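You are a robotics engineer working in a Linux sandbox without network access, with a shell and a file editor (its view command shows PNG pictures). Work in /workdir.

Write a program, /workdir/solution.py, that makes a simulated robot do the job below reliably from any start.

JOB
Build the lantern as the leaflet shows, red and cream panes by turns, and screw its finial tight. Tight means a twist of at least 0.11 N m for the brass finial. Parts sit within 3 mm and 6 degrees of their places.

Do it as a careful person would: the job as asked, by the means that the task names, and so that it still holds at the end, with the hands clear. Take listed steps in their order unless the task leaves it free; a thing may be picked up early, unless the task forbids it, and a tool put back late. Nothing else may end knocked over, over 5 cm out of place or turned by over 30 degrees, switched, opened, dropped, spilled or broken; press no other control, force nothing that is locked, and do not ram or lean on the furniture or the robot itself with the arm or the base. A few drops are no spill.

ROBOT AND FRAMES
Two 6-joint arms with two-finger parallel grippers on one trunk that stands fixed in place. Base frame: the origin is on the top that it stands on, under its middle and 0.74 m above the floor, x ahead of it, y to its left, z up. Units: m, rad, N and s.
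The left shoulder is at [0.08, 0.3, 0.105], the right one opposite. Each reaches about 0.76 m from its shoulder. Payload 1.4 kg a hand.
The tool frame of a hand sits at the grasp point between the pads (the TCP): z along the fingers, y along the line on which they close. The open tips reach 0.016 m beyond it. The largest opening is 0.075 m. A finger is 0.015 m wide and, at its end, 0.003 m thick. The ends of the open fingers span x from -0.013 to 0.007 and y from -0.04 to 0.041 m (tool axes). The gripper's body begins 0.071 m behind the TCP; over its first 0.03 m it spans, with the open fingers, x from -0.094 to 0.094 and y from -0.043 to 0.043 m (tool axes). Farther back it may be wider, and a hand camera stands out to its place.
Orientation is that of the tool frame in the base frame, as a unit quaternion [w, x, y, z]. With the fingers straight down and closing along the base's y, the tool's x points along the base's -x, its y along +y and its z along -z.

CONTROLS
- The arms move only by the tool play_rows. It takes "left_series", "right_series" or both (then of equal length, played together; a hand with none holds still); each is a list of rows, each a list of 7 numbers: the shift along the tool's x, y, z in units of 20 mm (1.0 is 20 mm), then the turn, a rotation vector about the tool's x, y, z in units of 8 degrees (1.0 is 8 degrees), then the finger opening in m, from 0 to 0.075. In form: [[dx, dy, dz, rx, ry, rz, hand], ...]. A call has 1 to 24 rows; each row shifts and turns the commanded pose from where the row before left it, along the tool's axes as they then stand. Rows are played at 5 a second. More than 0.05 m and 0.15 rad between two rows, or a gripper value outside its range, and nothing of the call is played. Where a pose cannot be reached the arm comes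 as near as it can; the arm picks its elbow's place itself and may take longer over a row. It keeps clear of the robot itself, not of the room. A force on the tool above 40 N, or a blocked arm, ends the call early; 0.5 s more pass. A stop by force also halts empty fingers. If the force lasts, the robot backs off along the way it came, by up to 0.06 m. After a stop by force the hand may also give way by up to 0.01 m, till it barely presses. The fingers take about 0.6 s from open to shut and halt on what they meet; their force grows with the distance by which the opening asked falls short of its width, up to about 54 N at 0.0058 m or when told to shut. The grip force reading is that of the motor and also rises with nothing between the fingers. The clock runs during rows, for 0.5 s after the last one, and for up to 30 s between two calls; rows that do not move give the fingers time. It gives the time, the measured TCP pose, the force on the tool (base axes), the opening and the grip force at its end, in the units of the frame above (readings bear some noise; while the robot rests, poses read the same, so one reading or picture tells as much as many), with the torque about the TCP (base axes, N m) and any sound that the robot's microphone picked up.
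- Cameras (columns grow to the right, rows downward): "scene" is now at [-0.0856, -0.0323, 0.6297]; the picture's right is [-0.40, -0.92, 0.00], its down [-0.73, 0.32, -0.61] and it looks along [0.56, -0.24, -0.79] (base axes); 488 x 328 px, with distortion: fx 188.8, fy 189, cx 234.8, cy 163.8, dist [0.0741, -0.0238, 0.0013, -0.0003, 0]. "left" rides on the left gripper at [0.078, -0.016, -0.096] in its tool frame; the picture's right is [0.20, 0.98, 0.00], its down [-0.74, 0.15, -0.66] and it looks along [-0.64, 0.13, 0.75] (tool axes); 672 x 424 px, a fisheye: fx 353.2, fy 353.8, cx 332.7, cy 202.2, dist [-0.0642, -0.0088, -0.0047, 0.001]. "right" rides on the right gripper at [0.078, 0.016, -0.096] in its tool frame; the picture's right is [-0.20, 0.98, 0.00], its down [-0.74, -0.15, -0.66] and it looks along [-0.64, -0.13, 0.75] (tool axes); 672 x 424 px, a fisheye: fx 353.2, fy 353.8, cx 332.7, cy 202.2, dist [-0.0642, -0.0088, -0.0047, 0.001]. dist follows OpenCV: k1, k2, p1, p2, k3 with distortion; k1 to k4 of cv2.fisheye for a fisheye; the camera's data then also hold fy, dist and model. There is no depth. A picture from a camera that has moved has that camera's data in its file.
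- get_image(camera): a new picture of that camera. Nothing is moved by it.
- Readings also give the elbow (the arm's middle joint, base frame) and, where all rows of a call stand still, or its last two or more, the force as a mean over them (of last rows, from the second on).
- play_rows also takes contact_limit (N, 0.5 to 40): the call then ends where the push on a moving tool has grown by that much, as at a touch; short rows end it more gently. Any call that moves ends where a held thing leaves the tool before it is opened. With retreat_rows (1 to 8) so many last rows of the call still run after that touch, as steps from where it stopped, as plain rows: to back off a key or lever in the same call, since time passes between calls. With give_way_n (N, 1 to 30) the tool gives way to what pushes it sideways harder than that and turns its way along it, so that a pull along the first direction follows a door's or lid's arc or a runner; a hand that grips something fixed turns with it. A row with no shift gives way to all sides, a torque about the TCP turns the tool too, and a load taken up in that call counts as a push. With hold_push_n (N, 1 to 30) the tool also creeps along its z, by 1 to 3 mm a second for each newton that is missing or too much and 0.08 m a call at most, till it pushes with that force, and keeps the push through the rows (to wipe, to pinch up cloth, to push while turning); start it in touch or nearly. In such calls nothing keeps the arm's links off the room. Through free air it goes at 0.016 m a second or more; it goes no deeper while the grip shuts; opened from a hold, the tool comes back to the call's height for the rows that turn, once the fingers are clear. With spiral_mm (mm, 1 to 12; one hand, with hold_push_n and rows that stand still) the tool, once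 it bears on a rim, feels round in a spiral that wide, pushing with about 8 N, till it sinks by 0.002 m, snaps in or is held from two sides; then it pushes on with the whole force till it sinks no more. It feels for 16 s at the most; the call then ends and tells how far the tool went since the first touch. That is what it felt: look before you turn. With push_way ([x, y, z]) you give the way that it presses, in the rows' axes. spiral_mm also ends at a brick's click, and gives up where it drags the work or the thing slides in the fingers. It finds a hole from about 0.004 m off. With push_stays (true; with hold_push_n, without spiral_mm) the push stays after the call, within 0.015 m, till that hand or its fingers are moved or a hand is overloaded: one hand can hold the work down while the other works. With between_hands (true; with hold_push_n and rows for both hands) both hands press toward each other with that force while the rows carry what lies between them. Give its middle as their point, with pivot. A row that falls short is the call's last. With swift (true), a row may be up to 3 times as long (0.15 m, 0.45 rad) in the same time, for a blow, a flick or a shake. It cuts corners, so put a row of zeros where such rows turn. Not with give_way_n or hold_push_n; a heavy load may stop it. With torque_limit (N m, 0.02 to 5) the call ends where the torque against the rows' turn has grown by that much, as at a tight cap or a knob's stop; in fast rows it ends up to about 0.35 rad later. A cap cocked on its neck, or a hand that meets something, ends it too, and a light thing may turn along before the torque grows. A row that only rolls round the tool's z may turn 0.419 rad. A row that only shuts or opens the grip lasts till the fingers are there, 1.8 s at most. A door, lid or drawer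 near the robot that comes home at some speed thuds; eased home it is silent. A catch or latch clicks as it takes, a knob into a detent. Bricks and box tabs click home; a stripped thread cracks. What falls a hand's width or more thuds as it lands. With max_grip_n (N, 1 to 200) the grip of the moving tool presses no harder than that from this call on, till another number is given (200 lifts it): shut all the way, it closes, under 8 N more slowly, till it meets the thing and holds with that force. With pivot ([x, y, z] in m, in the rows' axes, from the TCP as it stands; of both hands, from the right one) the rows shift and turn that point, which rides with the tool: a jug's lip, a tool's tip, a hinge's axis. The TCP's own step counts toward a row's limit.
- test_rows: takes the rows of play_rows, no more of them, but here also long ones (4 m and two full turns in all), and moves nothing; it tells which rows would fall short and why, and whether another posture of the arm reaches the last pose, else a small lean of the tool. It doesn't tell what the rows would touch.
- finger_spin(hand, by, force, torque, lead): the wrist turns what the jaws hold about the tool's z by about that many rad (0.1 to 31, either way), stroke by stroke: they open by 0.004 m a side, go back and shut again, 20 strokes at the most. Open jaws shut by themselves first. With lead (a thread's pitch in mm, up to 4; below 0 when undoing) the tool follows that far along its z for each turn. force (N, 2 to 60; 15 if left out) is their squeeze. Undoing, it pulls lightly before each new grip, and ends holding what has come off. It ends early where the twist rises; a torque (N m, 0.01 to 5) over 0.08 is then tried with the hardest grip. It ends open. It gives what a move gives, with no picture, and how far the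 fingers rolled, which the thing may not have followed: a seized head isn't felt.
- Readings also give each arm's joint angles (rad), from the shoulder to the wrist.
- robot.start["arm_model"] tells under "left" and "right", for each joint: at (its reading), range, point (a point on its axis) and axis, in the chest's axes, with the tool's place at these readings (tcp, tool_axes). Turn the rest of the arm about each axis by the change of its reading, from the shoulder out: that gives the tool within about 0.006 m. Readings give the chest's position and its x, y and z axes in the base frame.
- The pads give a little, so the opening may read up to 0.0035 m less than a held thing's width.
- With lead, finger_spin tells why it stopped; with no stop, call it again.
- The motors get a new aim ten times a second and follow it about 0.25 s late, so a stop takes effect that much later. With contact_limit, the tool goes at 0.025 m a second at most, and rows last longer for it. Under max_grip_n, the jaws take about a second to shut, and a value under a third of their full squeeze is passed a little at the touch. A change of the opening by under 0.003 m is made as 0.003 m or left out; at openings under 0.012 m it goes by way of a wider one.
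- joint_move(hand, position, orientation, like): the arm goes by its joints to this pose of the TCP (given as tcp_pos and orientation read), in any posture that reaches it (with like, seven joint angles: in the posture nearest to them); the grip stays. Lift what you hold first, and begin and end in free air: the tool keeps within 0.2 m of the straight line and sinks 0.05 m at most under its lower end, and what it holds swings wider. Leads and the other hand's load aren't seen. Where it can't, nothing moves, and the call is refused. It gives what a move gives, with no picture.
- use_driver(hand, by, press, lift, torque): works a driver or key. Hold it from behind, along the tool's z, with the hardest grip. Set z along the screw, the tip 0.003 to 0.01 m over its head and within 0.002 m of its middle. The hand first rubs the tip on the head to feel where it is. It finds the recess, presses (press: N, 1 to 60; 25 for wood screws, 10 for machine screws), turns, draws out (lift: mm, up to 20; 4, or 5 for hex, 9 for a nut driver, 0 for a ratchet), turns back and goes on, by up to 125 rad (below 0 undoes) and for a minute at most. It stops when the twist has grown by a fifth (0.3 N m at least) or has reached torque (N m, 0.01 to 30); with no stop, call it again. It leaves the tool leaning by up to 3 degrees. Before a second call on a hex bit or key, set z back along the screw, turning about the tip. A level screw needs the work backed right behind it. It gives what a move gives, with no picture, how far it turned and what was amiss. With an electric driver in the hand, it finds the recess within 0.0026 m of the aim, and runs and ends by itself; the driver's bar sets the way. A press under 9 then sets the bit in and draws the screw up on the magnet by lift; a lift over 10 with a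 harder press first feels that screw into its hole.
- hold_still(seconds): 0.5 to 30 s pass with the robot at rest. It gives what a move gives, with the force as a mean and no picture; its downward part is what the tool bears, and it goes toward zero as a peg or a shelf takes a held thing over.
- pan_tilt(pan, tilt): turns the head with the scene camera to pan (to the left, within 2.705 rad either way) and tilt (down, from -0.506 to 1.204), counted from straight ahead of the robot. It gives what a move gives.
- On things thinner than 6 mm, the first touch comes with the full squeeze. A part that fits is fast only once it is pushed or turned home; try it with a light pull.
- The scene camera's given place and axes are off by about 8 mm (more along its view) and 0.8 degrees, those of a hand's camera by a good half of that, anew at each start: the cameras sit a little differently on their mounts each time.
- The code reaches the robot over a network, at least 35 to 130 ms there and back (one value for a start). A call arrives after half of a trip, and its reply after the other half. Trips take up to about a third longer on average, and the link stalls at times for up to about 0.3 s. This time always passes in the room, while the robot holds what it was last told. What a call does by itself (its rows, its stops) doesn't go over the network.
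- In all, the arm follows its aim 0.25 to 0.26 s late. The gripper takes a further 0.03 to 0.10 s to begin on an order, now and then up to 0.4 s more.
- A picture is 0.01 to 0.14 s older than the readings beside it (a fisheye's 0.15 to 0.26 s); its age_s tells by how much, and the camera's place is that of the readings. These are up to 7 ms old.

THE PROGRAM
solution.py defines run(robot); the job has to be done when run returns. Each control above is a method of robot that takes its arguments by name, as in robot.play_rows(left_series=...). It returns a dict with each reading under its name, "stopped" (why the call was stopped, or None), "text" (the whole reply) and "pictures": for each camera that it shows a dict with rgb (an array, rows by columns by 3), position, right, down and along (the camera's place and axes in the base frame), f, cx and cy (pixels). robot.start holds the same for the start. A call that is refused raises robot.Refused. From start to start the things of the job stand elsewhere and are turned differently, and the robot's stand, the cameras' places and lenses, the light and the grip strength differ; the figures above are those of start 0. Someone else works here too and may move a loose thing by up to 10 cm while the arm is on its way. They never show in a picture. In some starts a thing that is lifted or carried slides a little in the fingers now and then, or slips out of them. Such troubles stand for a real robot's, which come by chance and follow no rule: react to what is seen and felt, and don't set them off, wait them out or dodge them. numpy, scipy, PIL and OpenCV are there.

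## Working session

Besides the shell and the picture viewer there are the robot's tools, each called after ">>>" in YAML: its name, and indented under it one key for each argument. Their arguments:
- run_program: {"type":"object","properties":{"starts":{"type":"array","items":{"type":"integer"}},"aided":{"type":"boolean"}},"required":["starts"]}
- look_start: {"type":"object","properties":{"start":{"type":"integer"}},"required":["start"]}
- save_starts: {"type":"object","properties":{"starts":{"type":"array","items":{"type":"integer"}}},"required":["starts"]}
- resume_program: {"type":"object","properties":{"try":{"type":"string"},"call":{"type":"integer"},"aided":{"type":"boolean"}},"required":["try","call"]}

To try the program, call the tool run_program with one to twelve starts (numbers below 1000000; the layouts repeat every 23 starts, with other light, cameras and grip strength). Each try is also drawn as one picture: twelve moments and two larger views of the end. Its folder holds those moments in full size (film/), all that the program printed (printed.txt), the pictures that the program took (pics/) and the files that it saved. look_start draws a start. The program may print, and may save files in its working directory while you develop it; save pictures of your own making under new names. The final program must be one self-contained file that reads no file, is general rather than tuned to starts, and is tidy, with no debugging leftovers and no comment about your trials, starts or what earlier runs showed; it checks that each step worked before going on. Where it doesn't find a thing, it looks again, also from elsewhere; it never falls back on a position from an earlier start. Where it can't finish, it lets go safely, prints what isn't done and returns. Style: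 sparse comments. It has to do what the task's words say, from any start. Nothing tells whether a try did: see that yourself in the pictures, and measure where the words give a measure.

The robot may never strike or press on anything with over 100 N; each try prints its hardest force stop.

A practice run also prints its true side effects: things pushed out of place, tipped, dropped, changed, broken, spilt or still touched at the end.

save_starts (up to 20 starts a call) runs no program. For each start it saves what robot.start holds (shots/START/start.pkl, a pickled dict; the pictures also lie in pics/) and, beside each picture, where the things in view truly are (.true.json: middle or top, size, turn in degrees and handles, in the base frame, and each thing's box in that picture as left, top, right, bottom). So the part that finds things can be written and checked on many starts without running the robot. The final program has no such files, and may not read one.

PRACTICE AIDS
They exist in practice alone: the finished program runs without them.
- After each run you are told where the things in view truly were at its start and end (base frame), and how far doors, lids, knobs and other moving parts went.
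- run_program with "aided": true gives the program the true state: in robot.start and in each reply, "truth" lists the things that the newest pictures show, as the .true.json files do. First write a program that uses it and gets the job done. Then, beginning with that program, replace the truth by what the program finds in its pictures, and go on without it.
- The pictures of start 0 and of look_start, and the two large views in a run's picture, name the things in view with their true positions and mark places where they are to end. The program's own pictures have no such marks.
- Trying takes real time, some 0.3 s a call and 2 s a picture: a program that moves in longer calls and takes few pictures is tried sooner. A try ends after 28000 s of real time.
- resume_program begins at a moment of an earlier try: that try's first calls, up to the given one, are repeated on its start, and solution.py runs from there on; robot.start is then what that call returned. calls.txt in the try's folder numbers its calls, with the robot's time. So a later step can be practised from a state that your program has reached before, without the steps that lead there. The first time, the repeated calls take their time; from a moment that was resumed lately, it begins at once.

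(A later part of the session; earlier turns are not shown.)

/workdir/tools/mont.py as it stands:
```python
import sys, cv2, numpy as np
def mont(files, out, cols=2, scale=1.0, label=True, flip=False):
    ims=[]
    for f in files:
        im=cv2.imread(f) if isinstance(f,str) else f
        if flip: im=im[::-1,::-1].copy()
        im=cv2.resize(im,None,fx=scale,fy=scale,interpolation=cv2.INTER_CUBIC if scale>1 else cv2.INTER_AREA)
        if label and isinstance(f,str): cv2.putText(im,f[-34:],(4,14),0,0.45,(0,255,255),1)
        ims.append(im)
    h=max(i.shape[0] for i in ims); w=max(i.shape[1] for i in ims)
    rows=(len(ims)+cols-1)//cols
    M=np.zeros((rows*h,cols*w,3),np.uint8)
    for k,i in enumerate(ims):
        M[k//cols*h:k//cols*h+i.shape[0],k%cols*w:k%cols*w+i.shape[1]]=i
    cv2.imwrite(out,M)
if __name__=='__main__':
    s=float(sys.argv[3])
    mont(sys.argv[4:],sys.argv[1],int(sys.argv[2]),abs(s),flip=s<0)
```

View /workdir/view/a.png

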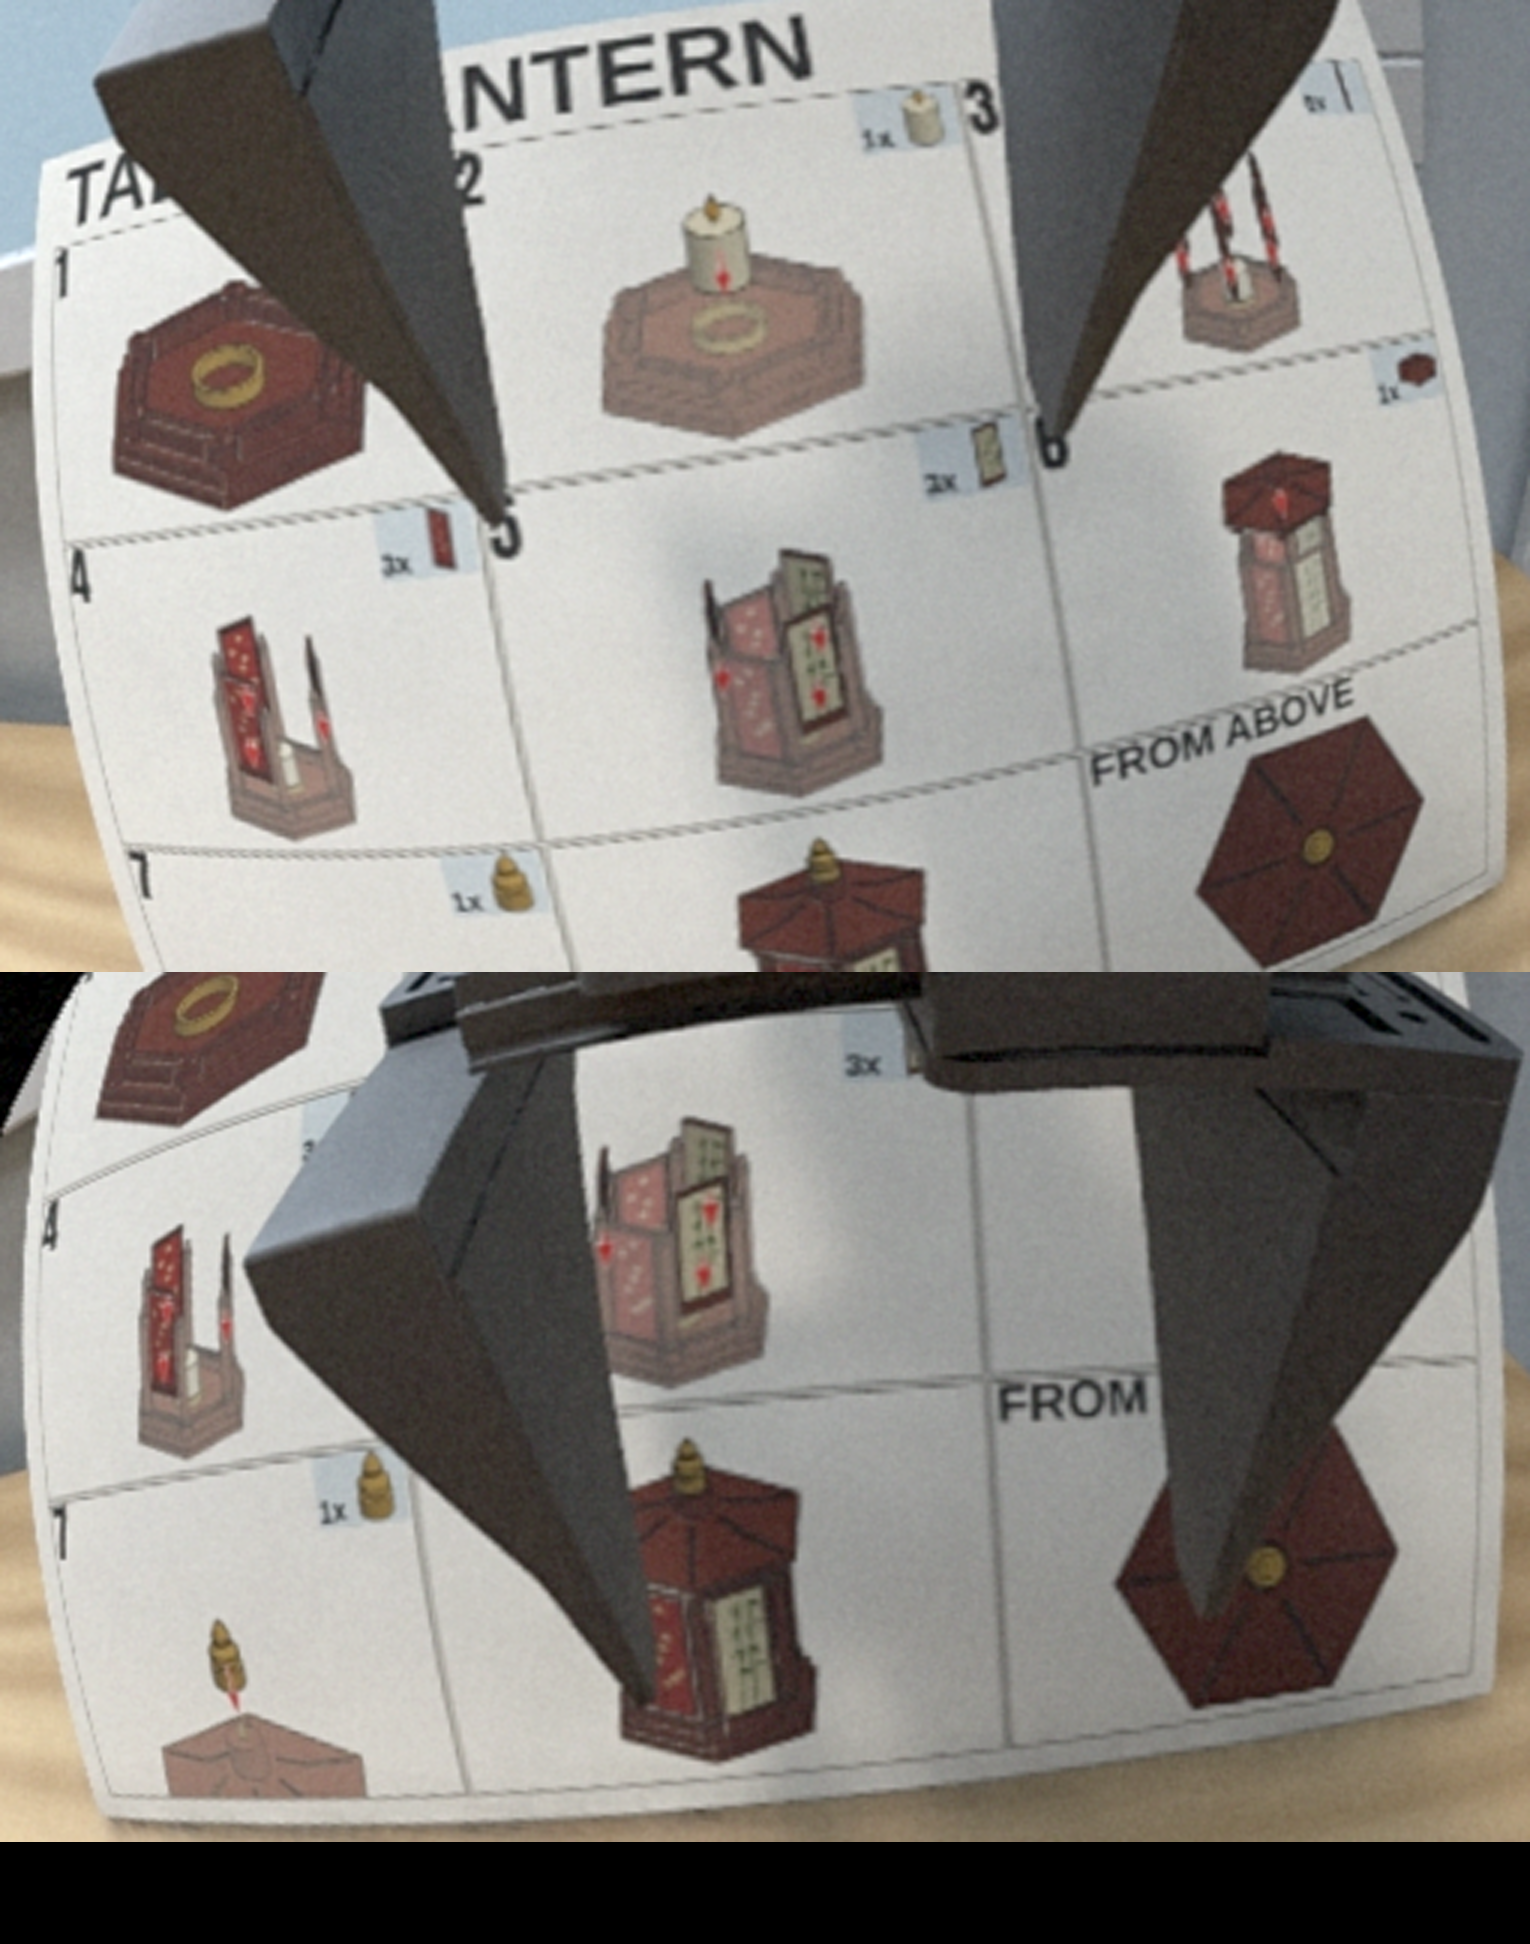

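```bash
cd /workdir; cat > tools/kin.py <<'E'
import numpy as np, pickle
from scipy.spatial.transform import Rotation as Rot
def rotv(v): return Rot.from_rotvec(v).as_matrix()
def quat_R(q): return Rot.from_quat([q[1],q[2],q[3],q[0]]).as_matrix()
class Kin:
    def __init__(s,start,side):
        m=start['arm_model'][side]; k=[0,1,3,4,5,6]; s.k=k
        c=np.array(start['chest position'])
        s.q0=np.array(m['at'])[k]; s.lim=np.array(m['range'])[k]
        s.pt=np.array(m['point'])[k]+c; s.ax=np.array(m['axis'])[k]; s.ax/=np.linalg.norm(s.ax,axis=1)[:,None]
        s.p0=np.array(m['tcp'])+c; U,_,V=np.linalg.svd(np.array(m['tool_axes']).T); s.R0=U@V
    def fk(s,q,full=False):
        R=np.eye(3);t=np.zeros(3);P=[];A=[]
        for i in range(6):
            P.append(R@s.pt[i]+t);A.append(R@s.ax[i])
            Ri=rotv(s.ax[i]*(q[i]-s.q0[i])); t=t+R@(s.pt[i]-Ri@s.pt[i]); R=R@Ri
        p=R@s.p0+t; R=R@s.R0
        return (p,R,np.array(P),np.array(A)) if full else (p,R)
    def ik(s,p,R,q):
        q=np.array(q,float)
        for _ in range(60):
            pp,RR,P,A=s.fk(q,True)
            e=np.r_[p-pp,0.2*Rot.from_matrix(R@RR.T).as_rotvec()]
            if np.linalg.norm(e)<1e-5: return q,True
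            J=np.vstack([np.cross(A,pp-P).T,0.2*A.T])
            d=np.linalg.solve(J.T@J+1e-5*np.eye(6),J.T@e); q=q+d/max(1,np.abs(d).max()/0.4)
        return q,False
E
python3 - <<'E'
import sys; sys.path.insert(0,'tools')
from kin import *
np.set_printoptions(precision=4,suppress=True,linewidth=150)
for st in [0,2,15]:
  d=pickle.load(open(f'shots/{st}/start.pkl','rb'))
  for side in ['right','left']:
    K=Kin(d,side)
    p,R,P,A=K.fk([0,0,np.pi/2,np.pi/2,np.pi/2,0],True)
    print(st,side,p,R.round(4).tolist());print(np.c_[P,A])
    if st: break
log=pickle.load(open('runs/004_start0/log.pkl','rb'))
print(log[0][1]['truth'].keys() if isinstance(log[0][1]['truth'],dict) else log[0][1]['truth'][:3])
print({k:v for k,v in log[0][1]['pictures']['right'].items() if k!='rgb'})
E
```

```text
0 right [ 0.2811 -0.2998  0.1888] [[-1.0, 0.0, -0.0], [0.0, 1.0, 0.0001], [0.0, 0.0001, -1.0]]
[[ 0.0601 -0.2998  0.0641  0.      0.      1.    ]
 [ 0.0801 -0.2997  0.105   0.0001  1.      0.    ]
 [ 0.0802 -0.2998  0.369   0.0001  1.     -0.    ]
 [ 0.3251 -0.2998  0.429   0.0001  1.     -0.    ]
 [ 0.3646 -0.2998  0.3551 -1.      0.     -0.    ]
 [ 0.3251 -0.2998  0.3198  0.      0.0001 -1.    ]]
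0 left [0.2811 0.3002 0.1888] [[-1.0, 0.0001, -0.0], [0.0001, 1.0, 0.0], [0.0, 0.0, -1.0]]
[[ 0.0601  0.3002  0.0641  0.      0.     -1.    ]
 [ 0.0801  0.3002  0.105  -0.      1.      0.    ]
 [ 0.0801  0.3002  0.369  -0.      1.      0.    ]
 [ 0.325   0.3002  0.4291 -0.      1.      0.    ]
 [ 0.3646  0.3002  0.3551  1.     -0.     -0.0001]
 [ 0.325   0.3001  0.3198  0.     -0.      1.    ]]
2 right [ 0.2811 -0.2998  0.1887] [[-1.0, -0.0, -0.0001], [-0.0, 1.0, 0.0], [0.0001, 0.0, -1.0]]
[[ 0.0601 -0.2998  0.0641  0.      0.      1.    ]
 [ 0.0801 -0.2998  0.105  -0.      1.      0.    ]
 [ 0.0801 -0.2997  0.3691 -0.      1.     -0.    ]
 [ 0.3251 -0.2997  0.429  -0.      1.      0.    ]
 [ 0.3646 -0.2998  0.355  -1.     -0.0001  0.0001]
 [ 0.3251 -0.2998  0.3197 -0.0001  0.     -1.    ]]
15 right [ 0.2809 -0.2999  0.1887] [[-1.0, 0.0, -0.0001], [0.0, 1.0, 0.0001], [0.0001, 0.0001, -1.0]]
[[ 0.06   -0.3     0.0641  0.      0.      1.    ]
 [ 0.08   -0.3     0.105  -0.0001  1.      0.    ]
 [ 0.08   -0.2999  0.369  -0.0001  1.     -0.    ]
 [ 0.325  -0.3     0.429  -0.0001  1.      0.    ]
 [ 0.3645 -0.3     0.355  -1.     -0.0001  0.0001]
 [ 0.3249 -0.3     0.3197 -0.0001  0.0001 -1.    ]]
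[{'name': 'lantern base', 'centre': [0.372, -0.174, 0.016], 'size': [0.184, 0.159, 0.031], 'yaw': 179.0, 'tilt': 0, 'foot_top_z': [0.0, 0.031]}, {'name': 'lantern post', 'centre': [0.207, 0.069, 0.075], 'size': [0.013, 0.013, 0.146], 'yaw': -90.0, 'tilt': 0, 'foot_top_z': [0.002, 0.148]}, {'name': 'red silk pane', 'centre': [0.227, -0.382, 0.069], 'size': [0.052, 0.005, 0.132], 'yaw': -90.0, 'tilt': 0, 'foot_top_z': [0.003, 0.135]}]
{'position': array([ 0.4082, -0.177 ,  0.2763]), 'right': array([0.1702, 0.9726, 0.1584]), 'down': array([ 0.2855, -0.2025,  0.9367]), 'along': array([ 0.9432, -0.1142, -0.3122]), 'f': 353.2, 'cx': 332.7, 'cy': 202.2, 'fy': 353.8, 'dist': array([-0.0642, -0.0088, -0.0047,  0.001 ]), 'model': 'fisheye', 'age_s': 0.164}
```

```bash
cd /workdir; mkdir -p dev; cat > dev/lib0.py <<'E'
import numpy as np, pickle, time, cv2
from scipy.spatial.transform import Rotation as Rot
np.set_printoptions(precision=4,suppress=True,linewidth=170)
def quat_R(q): return Rot.from_quat([q[1],q[2],q[3],q[0]]).as_matrix()
def R_quat(R):
    x,y,z,w=Rot.from_matrix(R).as_quat(); return [w,x,y,z]
def rotv(v): return Rot.from_rotvec(v).as_matrix()
def logR(R): return Rot.from_matrix(R).as_rotvec()
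def Rx(a): return rotv([a,0,0])
def Ry(a): return rotv([0,a,0])
def Rz(a): return rotv([0,0,a])
D=np.pi/180
DOWN=np.diag([-1.,1,-1])
def tool(yaw=0,tilt=0,roll=0): return Rz(yaw*D)@Ry(-tilt*D)@DOWN@Rz(roll*D)
LIM=np.array([[-2.583,3.019],[-1.536,2.059],[0.035,3.054],[-1.536,1.536],[0.035,3.107],[-2.059,2.059]])
def ik(side,p,R):
    sg=1 if side=='right' else -1
    W=p-0.044*R[:,0]-0.1663*R[:,2]-[0.06,-0.3*sg,0.105]
    a=np.arctan2(W[1],W[0]); M=Rz(-a)@R
    z=M[:,2]; side_a=np.arcsin(np.clip(z[1],-1,1)); pitch=np.arctan2(z[0],z[2])%(2*np.pi)
    N=(Ry(pitch)@Rx(-side_a)).T@M; roll=np.arctan2(N[1,0],N[0,0])
    u=np.hypot(W[0],W[1])-0.02-0.074*np.sin(pitch); v=W[2]-0.074*np.cos(pitch)
    L1,L2=0.264,np.hypot(0.245,0.06)
    c=(u*u+v*v-L1*L1-L2*L2)/(2*L1*L2)
    e=np.arccos(np.clip(c,-1,1))
    q2=np.arctan2(u,v)-np.arctan2(L2*np.sin(e),L1+L2*np.cos(e)); q3=e+np.arctan2(0.06,0.245)
    q=np.array([sg*a,q2,q3,pitch-q2-q3,np.pi/2+sg*side_a,sg*roll])
    m=min((q-LIM[:,0]).min(),(LIM[:,1]-q).min(),(0.97-c)*3)
    return q,m
def az(side,p):
    return np.degrees(np.arctan2(p[1]+(0.3 if side=='right' else -0.3),p[0]-0.06))
class Arm:
    def __init__(s,robot,side):
        s.robot=robot; s.side=side; s.take(robot.start); s.w=0.075; s.cp=s.p.copy(); s.cR=s.R.copy()
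    def take(s,r):
        s.r=r; s.p=np.array(r[s.side+'_tcp_pos']); s.R=quat_R(r[s.side+'_orientation'])
        s.f=np.array(r[s.side+'_contact_force']); s.t=np.array(r[s.side+'_torque']); s.g=r[s.side+'_gripper_width']; s.gf=r[s.side+'_grip_force']
        s.q=np.array(r[s.side+'_joint angles'])[[0,1,3,4,5,6]]
    def show(s,tag=''):
        extra=[l for l in s.r['text'].split('\n') if not l.startswith(('time_s','left_','right_','chest','head pan'))]
        print(tag,'t',s.r['time_s'],'cmd',s.cp,'err',np.round((s.p-s.cp)*1000,1),np.round(logR(s.R@s.cR.T)/D,2),'F',s.f,'T',s.t,'g',s.g,s.gf,s.r['stopped'] or '',*extra)
    def play(s,rows,**kw):
        rows=[[float(x) for x in r] for r in rows]
        while rows:
            r=s.robot.play_rows(**{s.side+'_series':rows[:24]},**kw); rows=rows[24:]
            if r['stopped']: break
        s.take(r); return r
    def go(s,p,R=None,step=0.03,turn=0.13,pad=0,tag='go',**kw):
        p=np.array(p,float); R=s.cR if R is None else R
        rv=logR(s.cR.T@R)
        n=int(max(1,np.ceil(np.linalg.norm(p-s.cp)/step),np.ceil(np.linalg.norm(rv)/turn)))
        rows=[];Rk=s.cR;worst=9
        for k in range(n):
            rows.append([*(Rk.T@(p-s.cp)/n/0.02),*(rv/n/(8*D)),s.w]); Rk=Rk@rotv(rv/n)
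            worst=min(worst,ik(s.side,s.cp+(p-s.cp)*(k+1)/n,Rk)[1])
        if worst<0: print('UNREACHABLE',p,worst); return None
        r=s.play(rows+[[0]*6+[s.w]]*pad,**kw); s.cp=p; s.cR=R
        s.show(tag); return r
    def grip(s,w,n=1,**kw):
        s.w=w; r=s.play([[0]*6+[w]]*n,**kw); s.show('grip'); return r
LOG=[]
def shot(robot,cam,name,arm=None):
    r=robot.get_image(camera=cam); d=dict(r['pictures'][cam]); d.update(name=name,cam=cam,truth=r.get('truth'))
    if arm is not None: d.update(p=arm.p,R=arm.R,q=arm.q,g=arm.g)
    LOG.append(d); pickle.dump(LOG,open('log.pkl','wb')); return d
def truth(r,name): return [t for t in r['truth'] if t['name']==name]
E
cat > dev/e1.py <<'E'
def run(robot):
    a=Arm(robot,'right')
    S=lambda n: shot(robot,'right',n,a)
    print(ik('right',a.p,a.R),a.q)
    a.go([0.19,-0.63,0.15],tool(-60,10))
    a.go([0.22,-0.60,0.22],tool(-60,25))
    a.go([0.36,-0.3,0.22],tool(0,25))
    print(ik('right',a.p,a.R),a.q)
    a.go([0.38,-0.2,0.22],tool(15,20),pad=2); S('base')
    a.go([0.38,-0.174,0.14],tool(20,0),pad=2); S('base')
    for k in range(3): a.grip(0.075,2)
    for ax in range(3):
        for sg in [1]*5+[-1]*8+[1]*3:
            a.go(a.cp+np.eye(3)[ax]*0.001*sg,tag='step%d'%ax)
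    a.go([0.38,-0.174,0.14],tool(-30,0),pad=2); S('base')
    a.go([0.38,-0.174,0.14],tool(70,0),pad=2); S('base')
    a.go([0.38,-0.174,0.10],tool(20,-15),pad=2); S('base')
    a.go([0.37,-0.174,0.07],tool(20,-25),pad=2); S('base')
    a.go([0.33,-0.19,0.06],tool(20,10),pad=2); S('base')
    a.go([0.30,-0.20,0.10],tool(20,10),pad=2); S('base')
    a.go([0.38,-0.174,0.16],tool(20,10),pad=2); S('base')
    a.go([0.38,-0.174,0.21],tool(20,20),pad=2); S('base')
    a.go([0.27,0.03,0.21],tool(55,20),pad=2); S('posts')
    a.go([0.23,0.0,0.185],tool(55,10),pad=2); S('posts')
    a.go([0.38,0.03,0.185],tool(45,15),pad=2); S('roof')
    a.go([0.385,0.04,0.11],tool(45,0),pad=2); S('roof')
    a.go([0.385,0.04,0.11],tool(0,0),pad=2); S('roof')
    a.go([0.34,-0.08,0.11],tool(45,15),pad=2); S('roof')
    a.go([0.25,-0.12,0.13],tool(90,10),pad=2); S('posts')
    a.go([0.25,-0.10,0.08],tool(90,10),pad=2); S('posts')
    a.go([0.25,-0.12,0.13],tool(90,10))
    a.go([0.30,-0.2,0.2],tool(20,20))
    a.go([0.34,-0.48,0.2],tool(-30,20))
    a.go([0.35,-0.48,0.06],tool(-30,0),pad=2); S('finial')
    a.go([0.35,-0.49,0.06],tool(-70,0),pad=2); S('finial')
E
cat dev/lib0.py dev/e1.py > solution.py
python3 - <<'E'
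import sys; sys.path.insert(0,'tools'); sys.path.insert(0,'dev')
from lib0 import *
from kin import Kin
d=pickle.load(open(f'shots/0/start.pkl','rb'))
for side in ['right','left']:
    K=Kin(d,side)
    for q in [[0.3,0.4,1.2,1.0,1.2,0.5],[-0.6,-0.2,1.8,0.3,2.2,-1.5]]:
        p,R=K.fk(np.array(q)); print(q,ik(side,p,R))
E
```

```text
[0.3, 0.4, 1.2, 1.0, 1.2, 0.5] (array([0.3002, 0.4006, 1.1992, 1.0002, 1.9415, 0.5002]), np.float64(0.5358324687815399))
[-0.6, -0.2, 1.8, 0.3, 2.2, -1.5] (array([-0.5992, -0.2001,  1.7998,  0.3005,  0.9408, -1.4997]), np.float64(0.5592724825920103))
[0.3, 0.4, 1.2, 1.0, 1.2, 0.5] (array([0.2994, 0.4002, 1.1994, 1.0006, 1.9419, 0.4993]), np.float64(0.5354341049871894))
[-0.6, -0.2, 1.8, 0.3, 2.2, -1.5] (array([-0.6   , -0.1992,  1.7989,  0.3004,  0.9416, -1.5001]), np.float64(0.5588578281568115))
```

```bash
cd /workdir; sed -i 's|np.pi/2+sg\*side_a|np.pi/2-sg*side_a|' dev/lib0.py; cat dev/lib0.py dev/e1.py > solution.py
```

```text
(no output)
```

>>> run_program:
  starts: [0]
  aided: true

```text
start 0: the program ran to its end; ended at 89 s after 92 calls; force stops 0; side effects: none; picture: runs/005_start0/film.png
truly, at the start (base frame, m): lantern base middle [0.372, -0.174, 0.016], turned 179.0 degrees; electric candle middle [0.133, -0.448, 0.033], turned -54.0 degrees; lantern post middle [0.207, 0.069, 0.075], turned -90.0 degrees; red silk pane middle [0.227, -0.382, 0.069], turned -90.0 degrees; lantern post middle [0.207, 0.023, 0.075], turned -90.0 degrees; cream silk pane middle [0.362, -0.382, 0.069], turned -90.0 degrees; lantern post middle [0.207, -0.023, 0.075], turned -90.0 degrees; red silk pane middle [0.272, -0.382, 0.069], turned -90.0 degrees; lantern post middle [0.253, 0.069, 0.075],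 turned -90.0 degrees; cream silk pane middle [0.407, -0.382, 0.069], turned -90.0 degrees; lantern post middle [0.253, 0.023, 0.075], turned -90.0 degrees; red silk pane middle [0.317, -0.382, 0.069], turned -90.0 degrees; lantern post middle [0.253, -0.023, 0.075], turned -90.0 degrees; cream silk pane middle [0.452, -0.382, 0.069], turned -90.0 degrees; lantern roof middle [0.37, 0.024, 0.034], turned -95.0 degrees; brass finial middle [0.34, -0.464, 0.012], turned -85.0 degrees
truly, at the end (base frame, m): lantern base middle [0.372, -0.174, 0.016], turned 179.0 degrees; electric candle middle [0.133, -0.448, 0.033], turned -54.0 degrees; lantern post middle [0.207, 0.069, 0.075], turned -90.0 degrees; red silk pane middle [0.227, -0.382, 0.069], turned -90.0 degrees; lantern post middle [0.207, 0.023, 0.075], turned -90.0 degrees; cream silk pane middle [0.362, -0.382, 0.069], turned -90.0 degrees; lantern post middle [0.207, -0.023, 0.075], turned -90.0 degrees; red silk pane middle [0.272, -0.382, 0.069], turned -90.0 degrees; lantern post middle [0.253, 0.069, 0.075], turned -90.0 degrees; cream silk pane middle [0.407, -0.382, 0.069], turned -90.0 degrees; lantern post middle [0.253, 0.023, 0.075], turned -90.0 degrees; red silk pane middle [0.317, -0.382, 0.069], turned -90.0 degrees; lantern post middle [0.28, -0.04, 0.071], turned -86.0 degrees; cream silk pane middle [0.452, -0.382, 0.069], turned -90.0 degrees; lantern roof middle [0.37, 0.024, 0.034], turned -95.0 degrees; brass finial middle [0.34, -0.464, 0.012], turned -85.0 degrees
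's z of: [2.094, -2.269]
go t 65.3 cmd [ 0.38  -0.174  0.16 ] err [-3.   2.4  2.7] [ 0.48 -0.54  0.75] F [-2.8 -0.2 -1.5] T [ 0.03 -0.03  0.03] g 0.0749 0.0  right joints allow a turn about the tool's z of: [2.094, -2.094]
go t 66.8 cmd [ 0.38  -0.174  0.21 ] err [-5.1  0.8 -6.8] [-0.49  2.02  0.68] F [ 0.2 -0.3 -1.3] T [ 0.02  0.02 -0.01] g 0.0749 0.0  right joints allow a turn about the tool's z of: [2.094, -2.094]
go t 69.6 cmd [0.27 0.03 0.21] err [-1.4 -0.1  1.4] [ 0.73 -0.11 -0.25] F [-2.5 -3.3 -3. ] T [ 0.01  0.01 -0.02] g 0.0749 0.0  right joints allow a turn about the tool's z of: [2.094, -2.094]
go t 71.1 cmd [0.23  0.    0.185] err [ 5.4  5.8 -5.3] [0.38 0.08 0.68] F [1.5 2.8 2.3] T [ 0.   -0.02  0.07] g 0.0749 0.0  right joints allow a turn about the tool's z of: [1.92, -2.269]
UNREACHABLE [0.38  0.03  0.185] -0.4173899446158933
UNREACHABLE [0.385 0.04  0.11 ] -0.9467748224568193
UNREACHABLE [0.385 0.04  0.11 ] -0.670234633888737
go t 73.9 cmd [ 0.34 -0.08  0.11] err [-36.    8.8  11.1] [2.28 8.04 1.3 ] F [-5.2  2.5  6.3] T [0.12 0.26 0.09] g 0.0749 0.0  right joints allow a turn about the tool's z of: [2.269, -1.92]
go t 76.4 cmd [ 0.25 -0.12  0.13] err [ 7.8  4.  -0.5] [ 0.22 -0.69 -1.44] F [0.9 1.8 0.9] T [ 0.   -0.02 -0.05] g 0.0749 0.1  right joints allow a turn about the tool's z of: [2.967, -1.222]
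go t 78.0 cmd [ 0.25 -0.1   0.08] err [ 8.5 -0.3 15.1] [ 1.36 -2.25 -0.28] F [ 1.1 -1.3  5.1] T [ 0.24 -0.12 -0.06] g 0.0749 0.1  right joints allow a turn about the tool's z of: [2.967, -1.222]
go t 79.1 cmd [ 0.25 -0.12  0.13] err [ 0.   3.1 -9.2] [-0.43 -0.43 -0.69] F [-1.5  0.3  0. ] T [ 0.02 -0.07  0.  ] g 0.0749 0.0  right joints allow a turn about the tool's z of: [2.967, -1.222]
go t 81.8 cmd [ 0.3 -0.2  0.2] err [ -1.3   2.5 -10.5] [-0.19  1.1   1.88] F [-0.7  0.1 -2.4] T [ 0.02 -0.01  0.05] g 0.0749 0.1  right joints allow a turn about the tool's z of: [2.094, -2.269]
go t 84.4 cmd [ 0.34 -0.48  0.2 ] err [-1.3  3.2 -1.8] [-0.33 -0.02  1.12] F [-3.4  1.2 -2. ] T [ 0.01 -0.04  0.02] g 0.0749 0.0  right joints allow a turn about the tool's z of: [2.094, -2.094]
go t 86.4 cmd [ 0.35 -0.48  0.06] err [-1.1  1.4  5.1] [ 0.24 -0.42  0.45] F [-0.6 -0.4  0. ] T [0.02 0.03 0.04] g 0.0749 0.0  right joints allow a turn about the tool's z of: [2.094, -2.094]
go t 88.8 cmd [ 0.35 -0.49  0.06] err [1.2 0.7 4. ] [ 0.24 -0.45  1.1 ] F [2.  0.3 1. ] T [-0.01  0.04  0.01] g 0.0749 0.2  right joints allow a turn about the tool's z of: [1.396, -2.793]
```

```bash
cd /workdir; R=$(ls -d runs/* | tail -1); cut -c1-200 $R/printed.txt | sed 's/right joints allow.*//' ; ls $R/pics/*png | wc -l
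```

```text
(array([-1.0892,  0.3555,  1.3919,  1.3578,  1.5834, -1.0695]), np.float64(0.1781666384429914)) [-1.089  0.356  1.391  1.358  1.583 -1.07 ]
go t 2.2 cmd [ 0.19 -0.63  0.15] err [ -4.8   4.4 -11.6] [2.48 1.81 2.64] F [-0.5  0.5 -1.3] T [0.03 0.01 0.03] g 0.0749 0.1  
go t 3.4 cmd [ 0.22 -0.6   0.22] err [-1.5  0.   1.1] [0.77 0.57 1.19] F [ 0.  -1.7  2.5] T [0.03 0.01 0.01] g 0.0749 0.0  
go t 6.4 cmd [ 0.36 -0.3   0.22] err [-7.7  0.5 -4.7] [0.32 1.46 0.66] F [-2.1  0.3 -1.9] T [0.03 0.04 0.08] g 0.0749 0.1  
(array([-0.0029, -0.0789,  1.5462,  1.2635,  1.5598, -0.0109]), np.float64(0.2724926671837036)) [-0.003 -0.08   1.546  1.262  1.559 -0.012]
go t 8.3 cmd [ 0.38 -0.2   0.22] err [-1.1 -1.  -1. ] [ 0.3  -0.2   0.69] F [-1.6 -1.4 -2.7] T [0.   0.01 0.03] g 0.0749 0.0  
go t 10.0 cmd [ 0.38  -0.174  0.14 ] err [ 0.3 -3.1  0.8] [-0.05 -0.36 -0.66] F [-2.5 -0.2 -1.9] T [ 0.01 -0.03 -0.02] g 0.0749 0.0  
grip t 11.1 cmd [ 0.38  -0.174  0.14 ] err [ 0.2 -3.1  0.9] [-0.05 -0.36 -0.66] F [-3.6 -1.5 -1.5] T [ 0.03 -0.01 -0.04] g 0.0749 0.2  
grip t 12.1 cmd [ 0.38  -0.174  0.14 ] err [ 0.3 -3.   1. ] [-0.05 -0.36 -0.66] F [-3.2 -0.7 -1.6] T [ 0.01  0.03 -0.01] g 0.0749 0.1  
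grip t 13.1 cmd [ 0.38  -0.174  0.14 ] err [ 0.3 -2.9  1. ] [-0.05 -0.36 -0.66] F [-2.8 -1.8 -1.7] T [ 0.01 -0.01  0.03] g 0.0749 0.0  
step0 t 13.9 cmd [ 0.381 -0.174  0.14 ] err [-0.6 -2.8  1. ] [-0.05 -0.36 -0.66] F [-2.5 -2.2 -2.9] T [ 0.02 -0.04 -0.02] g 0.0749 0.0  
step0 t 14.7 cmd [ 0.382 -0.174  0.14 ] err [-1.4 -2.7  1. ] [ 0.08 -0.45 -0.55] F [-4.  -1.3 -1.5] T [0.03 0.01 0.  ] g 0.0749 0.1  
step0 t 15.5 cmd [ 0.383 -0.174  0.14 ] err [-1.  -2.2  2.2] [ 0.12 -0.68 -0.55] F [-4.6 -1.9 -2.4] T [0.01 0.   0.02] g 0.0749 0.1  
step0 t 16.4 cmd [ 0.384 -0.174  0.14 ] err [-0.2 -1.6  2. ] [ 0.14 -0.79 -0.55] F [-3.6 -1.8 -2.3] T [ 0.03 -0.03  0.  ] g 0.0749 0.1  
step0 t 17.2 cmd [ 0.385 -0.174  0.14 ] err [-1.4 -1.7  2.1] [ 0.14 -0.79 -0.55] F [-3.7 -2.  -1.9] T [ 0.01 -0.03 -0.02] g 0.0749 0.2  
step0 t 18.1 cmd [ 0.384 -0.174  0.14 ] err [-0.1 -1.6  2.2] [ 0.14 -0.79 -0.55] F [-2.6 -0.8 -0.3] T [ 0.01  0.04 -0.01] g 0.0749 0.0  
step0 t 18.9 cmd [ 0.383 -0.174  0.14 ] err [ 0.9 -1.4  2.2] [ 0.16 -0.9  -0.55] F [-1.4 -0.7 -1.1] T [ 0.   -0.02 -0.01] g 0.0749 0.0  
step0 t 19.7 cmd [ 0.382 -0.174  0.14 ] err [ 1.9 -1.2  2.3] [ 0.16 -0.9  -0.55] F [-0.5  0.4 -0.3] T [ 0.04 -0.02  0.02] g 0.0749 0.0  
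step0 t 20.5 cmd [ 0.381 -0.174  0.14 ] err [ 3.  -1.2  2.4] [ 0.16 -0.9  -0.55] F [-0.4  0.7  0.4] T [ 0.01 -0.02  0.02] g 0.0749 0.0  
step0 t 21.3 cmd [ 0.38  -0.174  0.14 ] err [ 3.8 -0.8  2.5] [ 0.16 -0.9  -0.55] F [ 1.4 -0.2  1. ] T [0.04 0.01 0.01] g 0.0749 0.1  
step0 t 22.3 cmd [ 0.379 -0.174  0.14 ] err [ 3.  -1.5  0.4] [ 0.06 -0.34 -0.55] F [1.8 0.4 0.9] T [-0.01  0.02 -0.01] g 0.0749 0.0  
step0 t 23.1 cmd [ 0.378 -0.174  0.14 ] err [ 3.6 -1.3  0. ] [ 0.04 -0.23 -0.55] F [2.3 0.3 2.9] T [ 0.01  0.02 -0.01] g 0.0749 0.0  
step0 t 24.0 cmd [ 0.377 -0.174  0.14 ] err [ 2.3 -1.1 -1.7] [-0.15  0.21 -0.3 ] F [2.1 1.  1.9] T [0.   0.   0.01] g 0.0749 0.1  
step0 t 24.8 cmd [ 0.378 -0.174  0.14 ] err [ 1.2 -1.1 -1.8] [-0.15  0.21 -0.3 ] F [1.1 0.9 0.4] T [-0.01 -0.01 -0.01] g 0.0749 0.0  
step0 t 25.6 cmd [ 0.379 -0.174  0.14 ] err [ 0.1 -1.2 -1.8] [-0.29  0.3  -0.3 ] F [ 0.8 -0.1  0.6] T [-0.01  0.01  0.03] g 0.0749 0.0  
step0 t 26.4 cmd [ 0.38  -0.174  0.14 ] err [-1.  -1.5 -1.8] [-0.29  0.3  -0.3 ] F [ 0.4  0.3 -0.1] T [ 0.01  0.04 -0.02] g 0.0749 0.1  
step1 t 27.2 cmd [ 0.38  -0.173  0.14 ] err [-1.2 -2.3 -1.9] [-0.29  0.3  -0.3 ] F [-2.2 -0.2 -0.2] T [ 0.02 -0.01  0.02] g 0.0749 0.1  
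step1 t 28.0 cmd [ 0.38  -0.172  0.14 ] err [-1.2 -3.1 -1.8] [-0.29  0.3  -0.3 ] F [-0.5 -1.  -0.7] T [ 0.01 -0.04 -0.03] g 0.0749 0.2  
step1 t 28.9 cmd [ 0.38  -0.171  0.14 ] err [-1.2 -3.8 -2.1] [-0.29  0.3  -0.3 ] F [-2.5 -1.3 -1.5] T [-0.02 -0.01  0.04] g 0.0749 0.1  
step1 t 29.7 cmd [ 0.38 -0.17  0.14] err [-1.5 -4.3 -2.1] [-0.17  0.32 -0.19] F [-1.7 -1.7 -1.5] T [-0.01 -0.04  0.  ] g 0.0749 0.1  
step1 t 30.5 cmd [ 0.38  -0.169  0.14 ] err [-1.8 -3.6 -1.5] [-0.15  0.21 -0.08] F [-1.2 -1.2 -1.3] T [-0.01 -0.05  0.06] g 0.0749 0.3  
step1 t 31.3 cmd [ 0.38 -0.17  0.14] err [-1.6 -2.6 -1.5] [-0.15  0.21 -0.08] F [-1.4 -0.9 -1.7] T [-0.03  0.01  0.04] g 0.0749 0.0  
step1 t 32.1 cmd [ 0.38  -0.171  0.14 ] err [-1.5 -1.9 -1.4] [-0.15  0.21 -0.08] F [-1.7 -1.9 -1.4] T [ 0.02 -0.04  0.04] g 0.0749 0.1  
step1 t 32.9 cmd [ 0.38  -0.172  0.14 ] err [-1.1 -0.9 -1.2] [-0.15  0.21 -0.08] F [-0.9 -0.2 -0.9] T [0.01 0.   0.02] g 0.0749 0.0  
step1 t 33.7 cmd [ 0.38  -0.173  0.14 ] err [-0.8 -0.6 -1.1] [-0.15  0.21 -0.08] F [-1.2 -0.8 -0.7] T [ 0.   -0.05 -0.02] g 0.0749 0.1  
step1 t 34.8 cmd [ 0.38  -0.174  0.14 ] err [-0.6  0.1 -1. ] [-0.15  0.21 -0.19] F [-0.9 -0.1 -0.3] T [-0.02  0.    0.06] g 0.0749 0.0  
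step1 t 35.6 cmd [ 0.38  -0.175  0.14 ] err [-0.5  0.3 -1.2] [-0.15  0.21 -0.19] F [-1.  -0.5 -0.6] T [-0.02  0.01 -0.01] g 0.0749 0.1  
step1 t 36.4 cmd [ 0.38  -0.176  0.14 ] err [-0.5  1.3 -1.2] [-0.15  0.21 -0.19] F [-1.2  0.6 -1. ] T [-0.05 -0.02  0.  ] g 0.0749 0.1  
step1 t 37.2 cmd [ 0.38  -0.177  0.14 ] err [-0.3  2.1 -1.1] [-0.15  0.21 -0.19] F [-0.1  0.2 -0.4] T [-0.01 -0.03 -0.01] g 0.0749 0.0  
step1 t 38.0 cmd [ 0.38  -0.176  0.14 ] err [-0.3  1.2 -1.1] [-0.15  0.21 -0.19] F [ 0.7 -0.3 -0.3] T [-0.04 -0.03  0.01] g 0.0749 0.0  
step1 t 38.8 cmd [ 0.38  -0.175  0.14 ] err [-0.3  0.6 -1.1] [-0.13  0.09 -0.19] F [ 0.1  0.3 -0.7] T [0.02 0.01 0.  ] g 0.0749 0.0  
step1 t 39.6 cmd [ 0.38  -0.174  0.14 ] err [-0.5  0.4 -1.1] [-0.13  0.09 -0.08] F [-0.4 -0.1 -0.1] T [0.   0.   0.01] g 0.0749 0.0  
step2 t 40.5 cmd [ 0.38  -0.174  0.141] err [-0.6  0.2 -2.1] [-0.15  0.21 -0.08] F [-0.8 -0.1 -1. ] T [-0.01  0.   -0.03] g 0.0749 0.1  
step2 t 41.3 cmd [ 0.38  -0.174  0.142] err [-0.8  0.1 -2.9] [-0.15  0.21 -0.08] F [-2.7 -1.7 -2.5] T [-0.01 -0.02  0.02] g 0.0749 0.1  
step2 t 42.1 cmd [ 0.38  -0.174  0.143] err [-0.8  0.  -3.7] [-0.15  0.21 -0.08] F [-1.1  0.1 -0.6] T [ 0.01 -0.01  0.01] g 0.0749 0.0  
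step2 t 42.9 cmd [ 0.38  -0.174  0.144] err [-0.8 -0.3 -4.8] [-0.15  0.21 -0.19] F [-1.3 -0.7 -1.8] T [ 0.02 -0.01  0.01] g 0.0749 0.1  
step2 t 43.7 cmd [ 0.38  -0.174  0.145] err [-1.4 -0.8 -5.1] [-0.17  0.32 -0.19] F [-3.  -0.4 -2.8] T [ 0.   -0.01  0.01] g 0.0749 0.0  
step2 t 44.5 cmd [ 0.38  -0.174  0.144] err [-0.4 -0.3 -2.6] [-0.13  0.09 -0.19] F [-1.5  0.2 -0.9] T [-0.04 -0.04  0.06] g 0.0749 0.0  
step2 t 45.4 cmd [ 0.38  -0.174  0.143] err [-0.1 -0.4 -1.5] [-0.11 -0.02 -0.19] F [ 0.2 -0.1 -0.5] T [-0.02  0.03 -0.03] g 0.0749 0.1  
step2 t 46.2 cmd [ 0.38  -0.174  0.142] err [ 0.  -0.1 -0.6] [-0.11 -0.02 -0.19] F [-0.3 -0.2  0.7] T [-0.01  0.02 -0.01] g 0.0749 0.0  
step2 t 47.0 cmd [ 0.38  -0.174  0.141] err [0.3 0.2 0.6] [-0.09 -0.13 -0.19] F [0.6 0.  0.9] T [-0.02  0.01  0.01] g 0.0749 0.0  
step2 t 47.8 cmd [ 0.38  -0.174  0.14 ] err [0.4 0.3 1.5] [-0.09 -0.13 -0.19] F [1.7 0.6 0.8] T [-0.04 -0.01  0.01] g 0.0749 0.1  
step2 t 48.6 cmd [ 0.38  -0.174  0.139] err [ 0.1 -0.2  2.1] [-0.11 -0.02 -0.19] F [1.8 0.7 0.4] T [-0.01 -0.03  0.  ] g 0.0749 0.1  
step2 t 49.4 cmd [ 0.38  -0.174  0.138] err [0.1 0.  3. ] [-0.11 -0.02 -0.19] F [1.8 2.6 1.5] T [-0.01  0.04  0.02] g 0.0749 0.0  
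step2 t 50.2 cmd [ 0.38  -0.174  0.137] err [0.6 0.  3.7] [-0.09 -0.13 -0.19] F [1.3 0.5 0.4] T [-0.02  0.04 -0.02] g 0.0749 0.0  
step2 t 51.0 cmd [ 0.38  -0.174  0.138] err [0.4 0.1 2.7] [-0.09 -0.13 -0.19] F [1.2 1.  1.3] T [-0.04  0.03 -0.01] g 0.0749 0.0  
step2 t 51.8 cmd [ 0.38  -0.174  0.139] err [0.2 0.1 1.8] [-0.09 -0.13 -0.19] F [ 0.8 -0.2  0.4] T [-0.01  0.01  0.  ] g 0.0749 0.1  
step2 t 52.6 cmd [ 0.38  -0.174  0.14 ] err [0.  0.1 0.8] [-0.11 -0.02 -0.19] F [ 0.5 -0.1  0.1] T [-0.01  0.04 -0.01] g 0.0749 0.0  
go t 55.1 cmd [ 0.38  -0.174  0.14 ] err [-0.5  2.3 -5. ] [-0.56  1.45  1.18] F [2.7 2.3 1.1] T [-0.02  0.03  0.03] g 0.0749 0.0  
go t 59.0 cmd [ 0.38  -0.174  0.14 ] err [ 1.6 -0.6 -5.4] [-0.63  1.1  -1.28] F [3.8 2.  0.9] T [-0.01  0.04  0.  ] g 0.0749 0.0  
UNREACHABLE [ 0.38  -0.174  0.1  ] -0.13562288772040265
UNREACHABLE [ 0.37  -0.174  0.07 ] -0.21636827679598403
go t 61.8 cmd [ 0.33 -0.19  0.06] err [ 0.   1.5 -0.6] [-0.37  1.3   1.39] F [1.7 1.8 1.1] T [-0.01  0.02  0.07] g 0.0749 0.1  
go t 63.3 cmd [ 0.3 -0.2  0.1] err [5.3 2.2 0.9] [ 0.46 -0.54  0.97] F [ 0.5  0.  -0.1] T [ 0.03 -0.03  0.01] g 0.0749 0.1  
go t 65.3 cmd [ 0.38  -0.174  0.16 ] err [-3.   2.4  2.7] [ 0.48 -0.54  0.75] F [-2.8 -0.2 -1.5] T [ 0.03 -0.03  0.03] g 0.0749 0.0  
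go t 66.8 cmd [ 0.38  -0.174  0.21 ] err [-5.1  0.8 -6.8] [-0.49  2.02  0.68] F [ 0.2 -0.3 -1.3] T [ 0.02  0.02 -0.01] g 0.0749 0.0  
go t 69.6 cmd [0.27 0.03 0.21] err [-1.4 -0.1  1.4] [ 0.73 -0.11 -0.25] F [-2.5 -3.3 -3. ] T [ 0.01  0.01 -0.02] g 0.0749 0.0  
go t 71.1 cmd [0.23  0.    0.185] err [ 5.4  5.8 -5.3] [0.38 0.08 0.68] F [1.5 2.8 2.3] T [ 0.   -0.02  0.07] g 0.0749 0.0  
UNREACHABLE [0.38  0.03  0.185] -0.4173899446158933
UNREACHABLE [0.385 0.04  0.11 ] -0.9467748224568193
UNREACHABLE [0.385 0.04  0.11 ] -0.670234633888737
go t 73.9 cmd [ 0.34 -0.08  0.11] err [-36.    8.8  11.1] [2.28 8.04 1.3 ] F [-5.2  2.5  6.3] T [0.12 0.26 0.09] g 0.0749 0.0  
go t 76.4 cmd [ 0.25 -0.12  0.13] err [ 7.8  4.  -0.5] [ 0.22 -0.69 -1.44] F [0.9 1.8 0.9] T [ 0.   -0.02 -0.05] g 0.0749 0.1  
go t 78.0 cmd [ 0.25 -0.1   0.08] err [ 8.5 -0.3 15.1] [ 1.36 -2.25 -0.28] F [ 1.1 -1.3  5.1] T [ 0.24 -0.12 -0.06] g 0.0749 0.1  
go t 79.1 cmd [ 0.25 -0.12  0.13] err [ 0.   3.1 -9.2] [-0.43 -0.43 -0.69] F [-1.5  0.3  0. ] T [ 0.02 -0.07  0.  ] g 0.0749 0.0  
go t 81.8 cmd [ 0.3 -0.2  0.2] err [ -1.3   2.5 -10.5] [-0.19  1.1   1.88] F [-0.7  0.1 -2.4] T [ 0.02 -0.01  0.05] g 0.0749 0.1  
go t 84.4 cmd [ 0.34 -0.48  0.2 ] err [-1.3  3.2 -1.8] [-0.33 -0.02  1.12] F [-3.4  1.2 -2. ] T [ 0.01 -0.04  0.02] g 0.0749 0.0  
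go t 86.4 cmd [ 0.35 -0.48  0.06] err [-1.1  1.4  5.1] [ 0.24 -0.42  0.45] F [-0.6 -0.4  0. ] T [0.02 0.03 0.04] g 0.0749 0.0  
go t 88.8 cmd [ 0.35 -0.49  0.06] err [1.2 0.7 4. ] [ 0.24 -0.45  1.1 ] F [2.  0.3 1. ] T [-0.01  0.04  0.01] g 0.0749 0.2  
23
```

```bash
cd /workdir; cat > tools/logm.py <<'E'
import sys,pickle,glob,cv2,numpy as np
sys.path.insert(0,'/workdir/tools')
from mont import mont
# logm.py run out cols scale idx...
def load(run):
    return pickle.load(open(glob.glob(f'/workdir/runs/{int(run):03d}_*')[0]+'/log.pkl','rb'))
def bright(im): return (np.clip(im/255*1.3,0,1)**0.75*255).astype(np.uint8)
if __name__=='__main__':
    L=load(sys.argv[1]); ims=[]
    idx=sys.argv[5:] or [str(i) for i in range(len(L))]
    for a in idx:
        i,*b=a.split(':'); d=L[int(i)]
        im=bright(d['rgb'][...,::-1])
        if d['cam']!='scene': im=im[::-1,::-1]
        if b: x0,y0,x1,y1=map(int,b[0].split(',')); im=im[y0:y1,x0:x1]
        im=cv2.resize(im,None,fx=float(sys.argv[4]),fy=float(sys.argv[4]),interpolation=cv2.INTER_CUBIC if float(sys.argv[4])>1 else cv2.INTER_AREA)
        cv2.putText(im,f"{i} {d['name']}",(4,14),0,0.5,(0,255,255),1); ims.append(im)
    mont(ims,sys.argv[2],int(sys.argv[3]),1)
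E
python3 tools/logm.py 5 view/a.png 3 0.75
```

```text
(no output)
```

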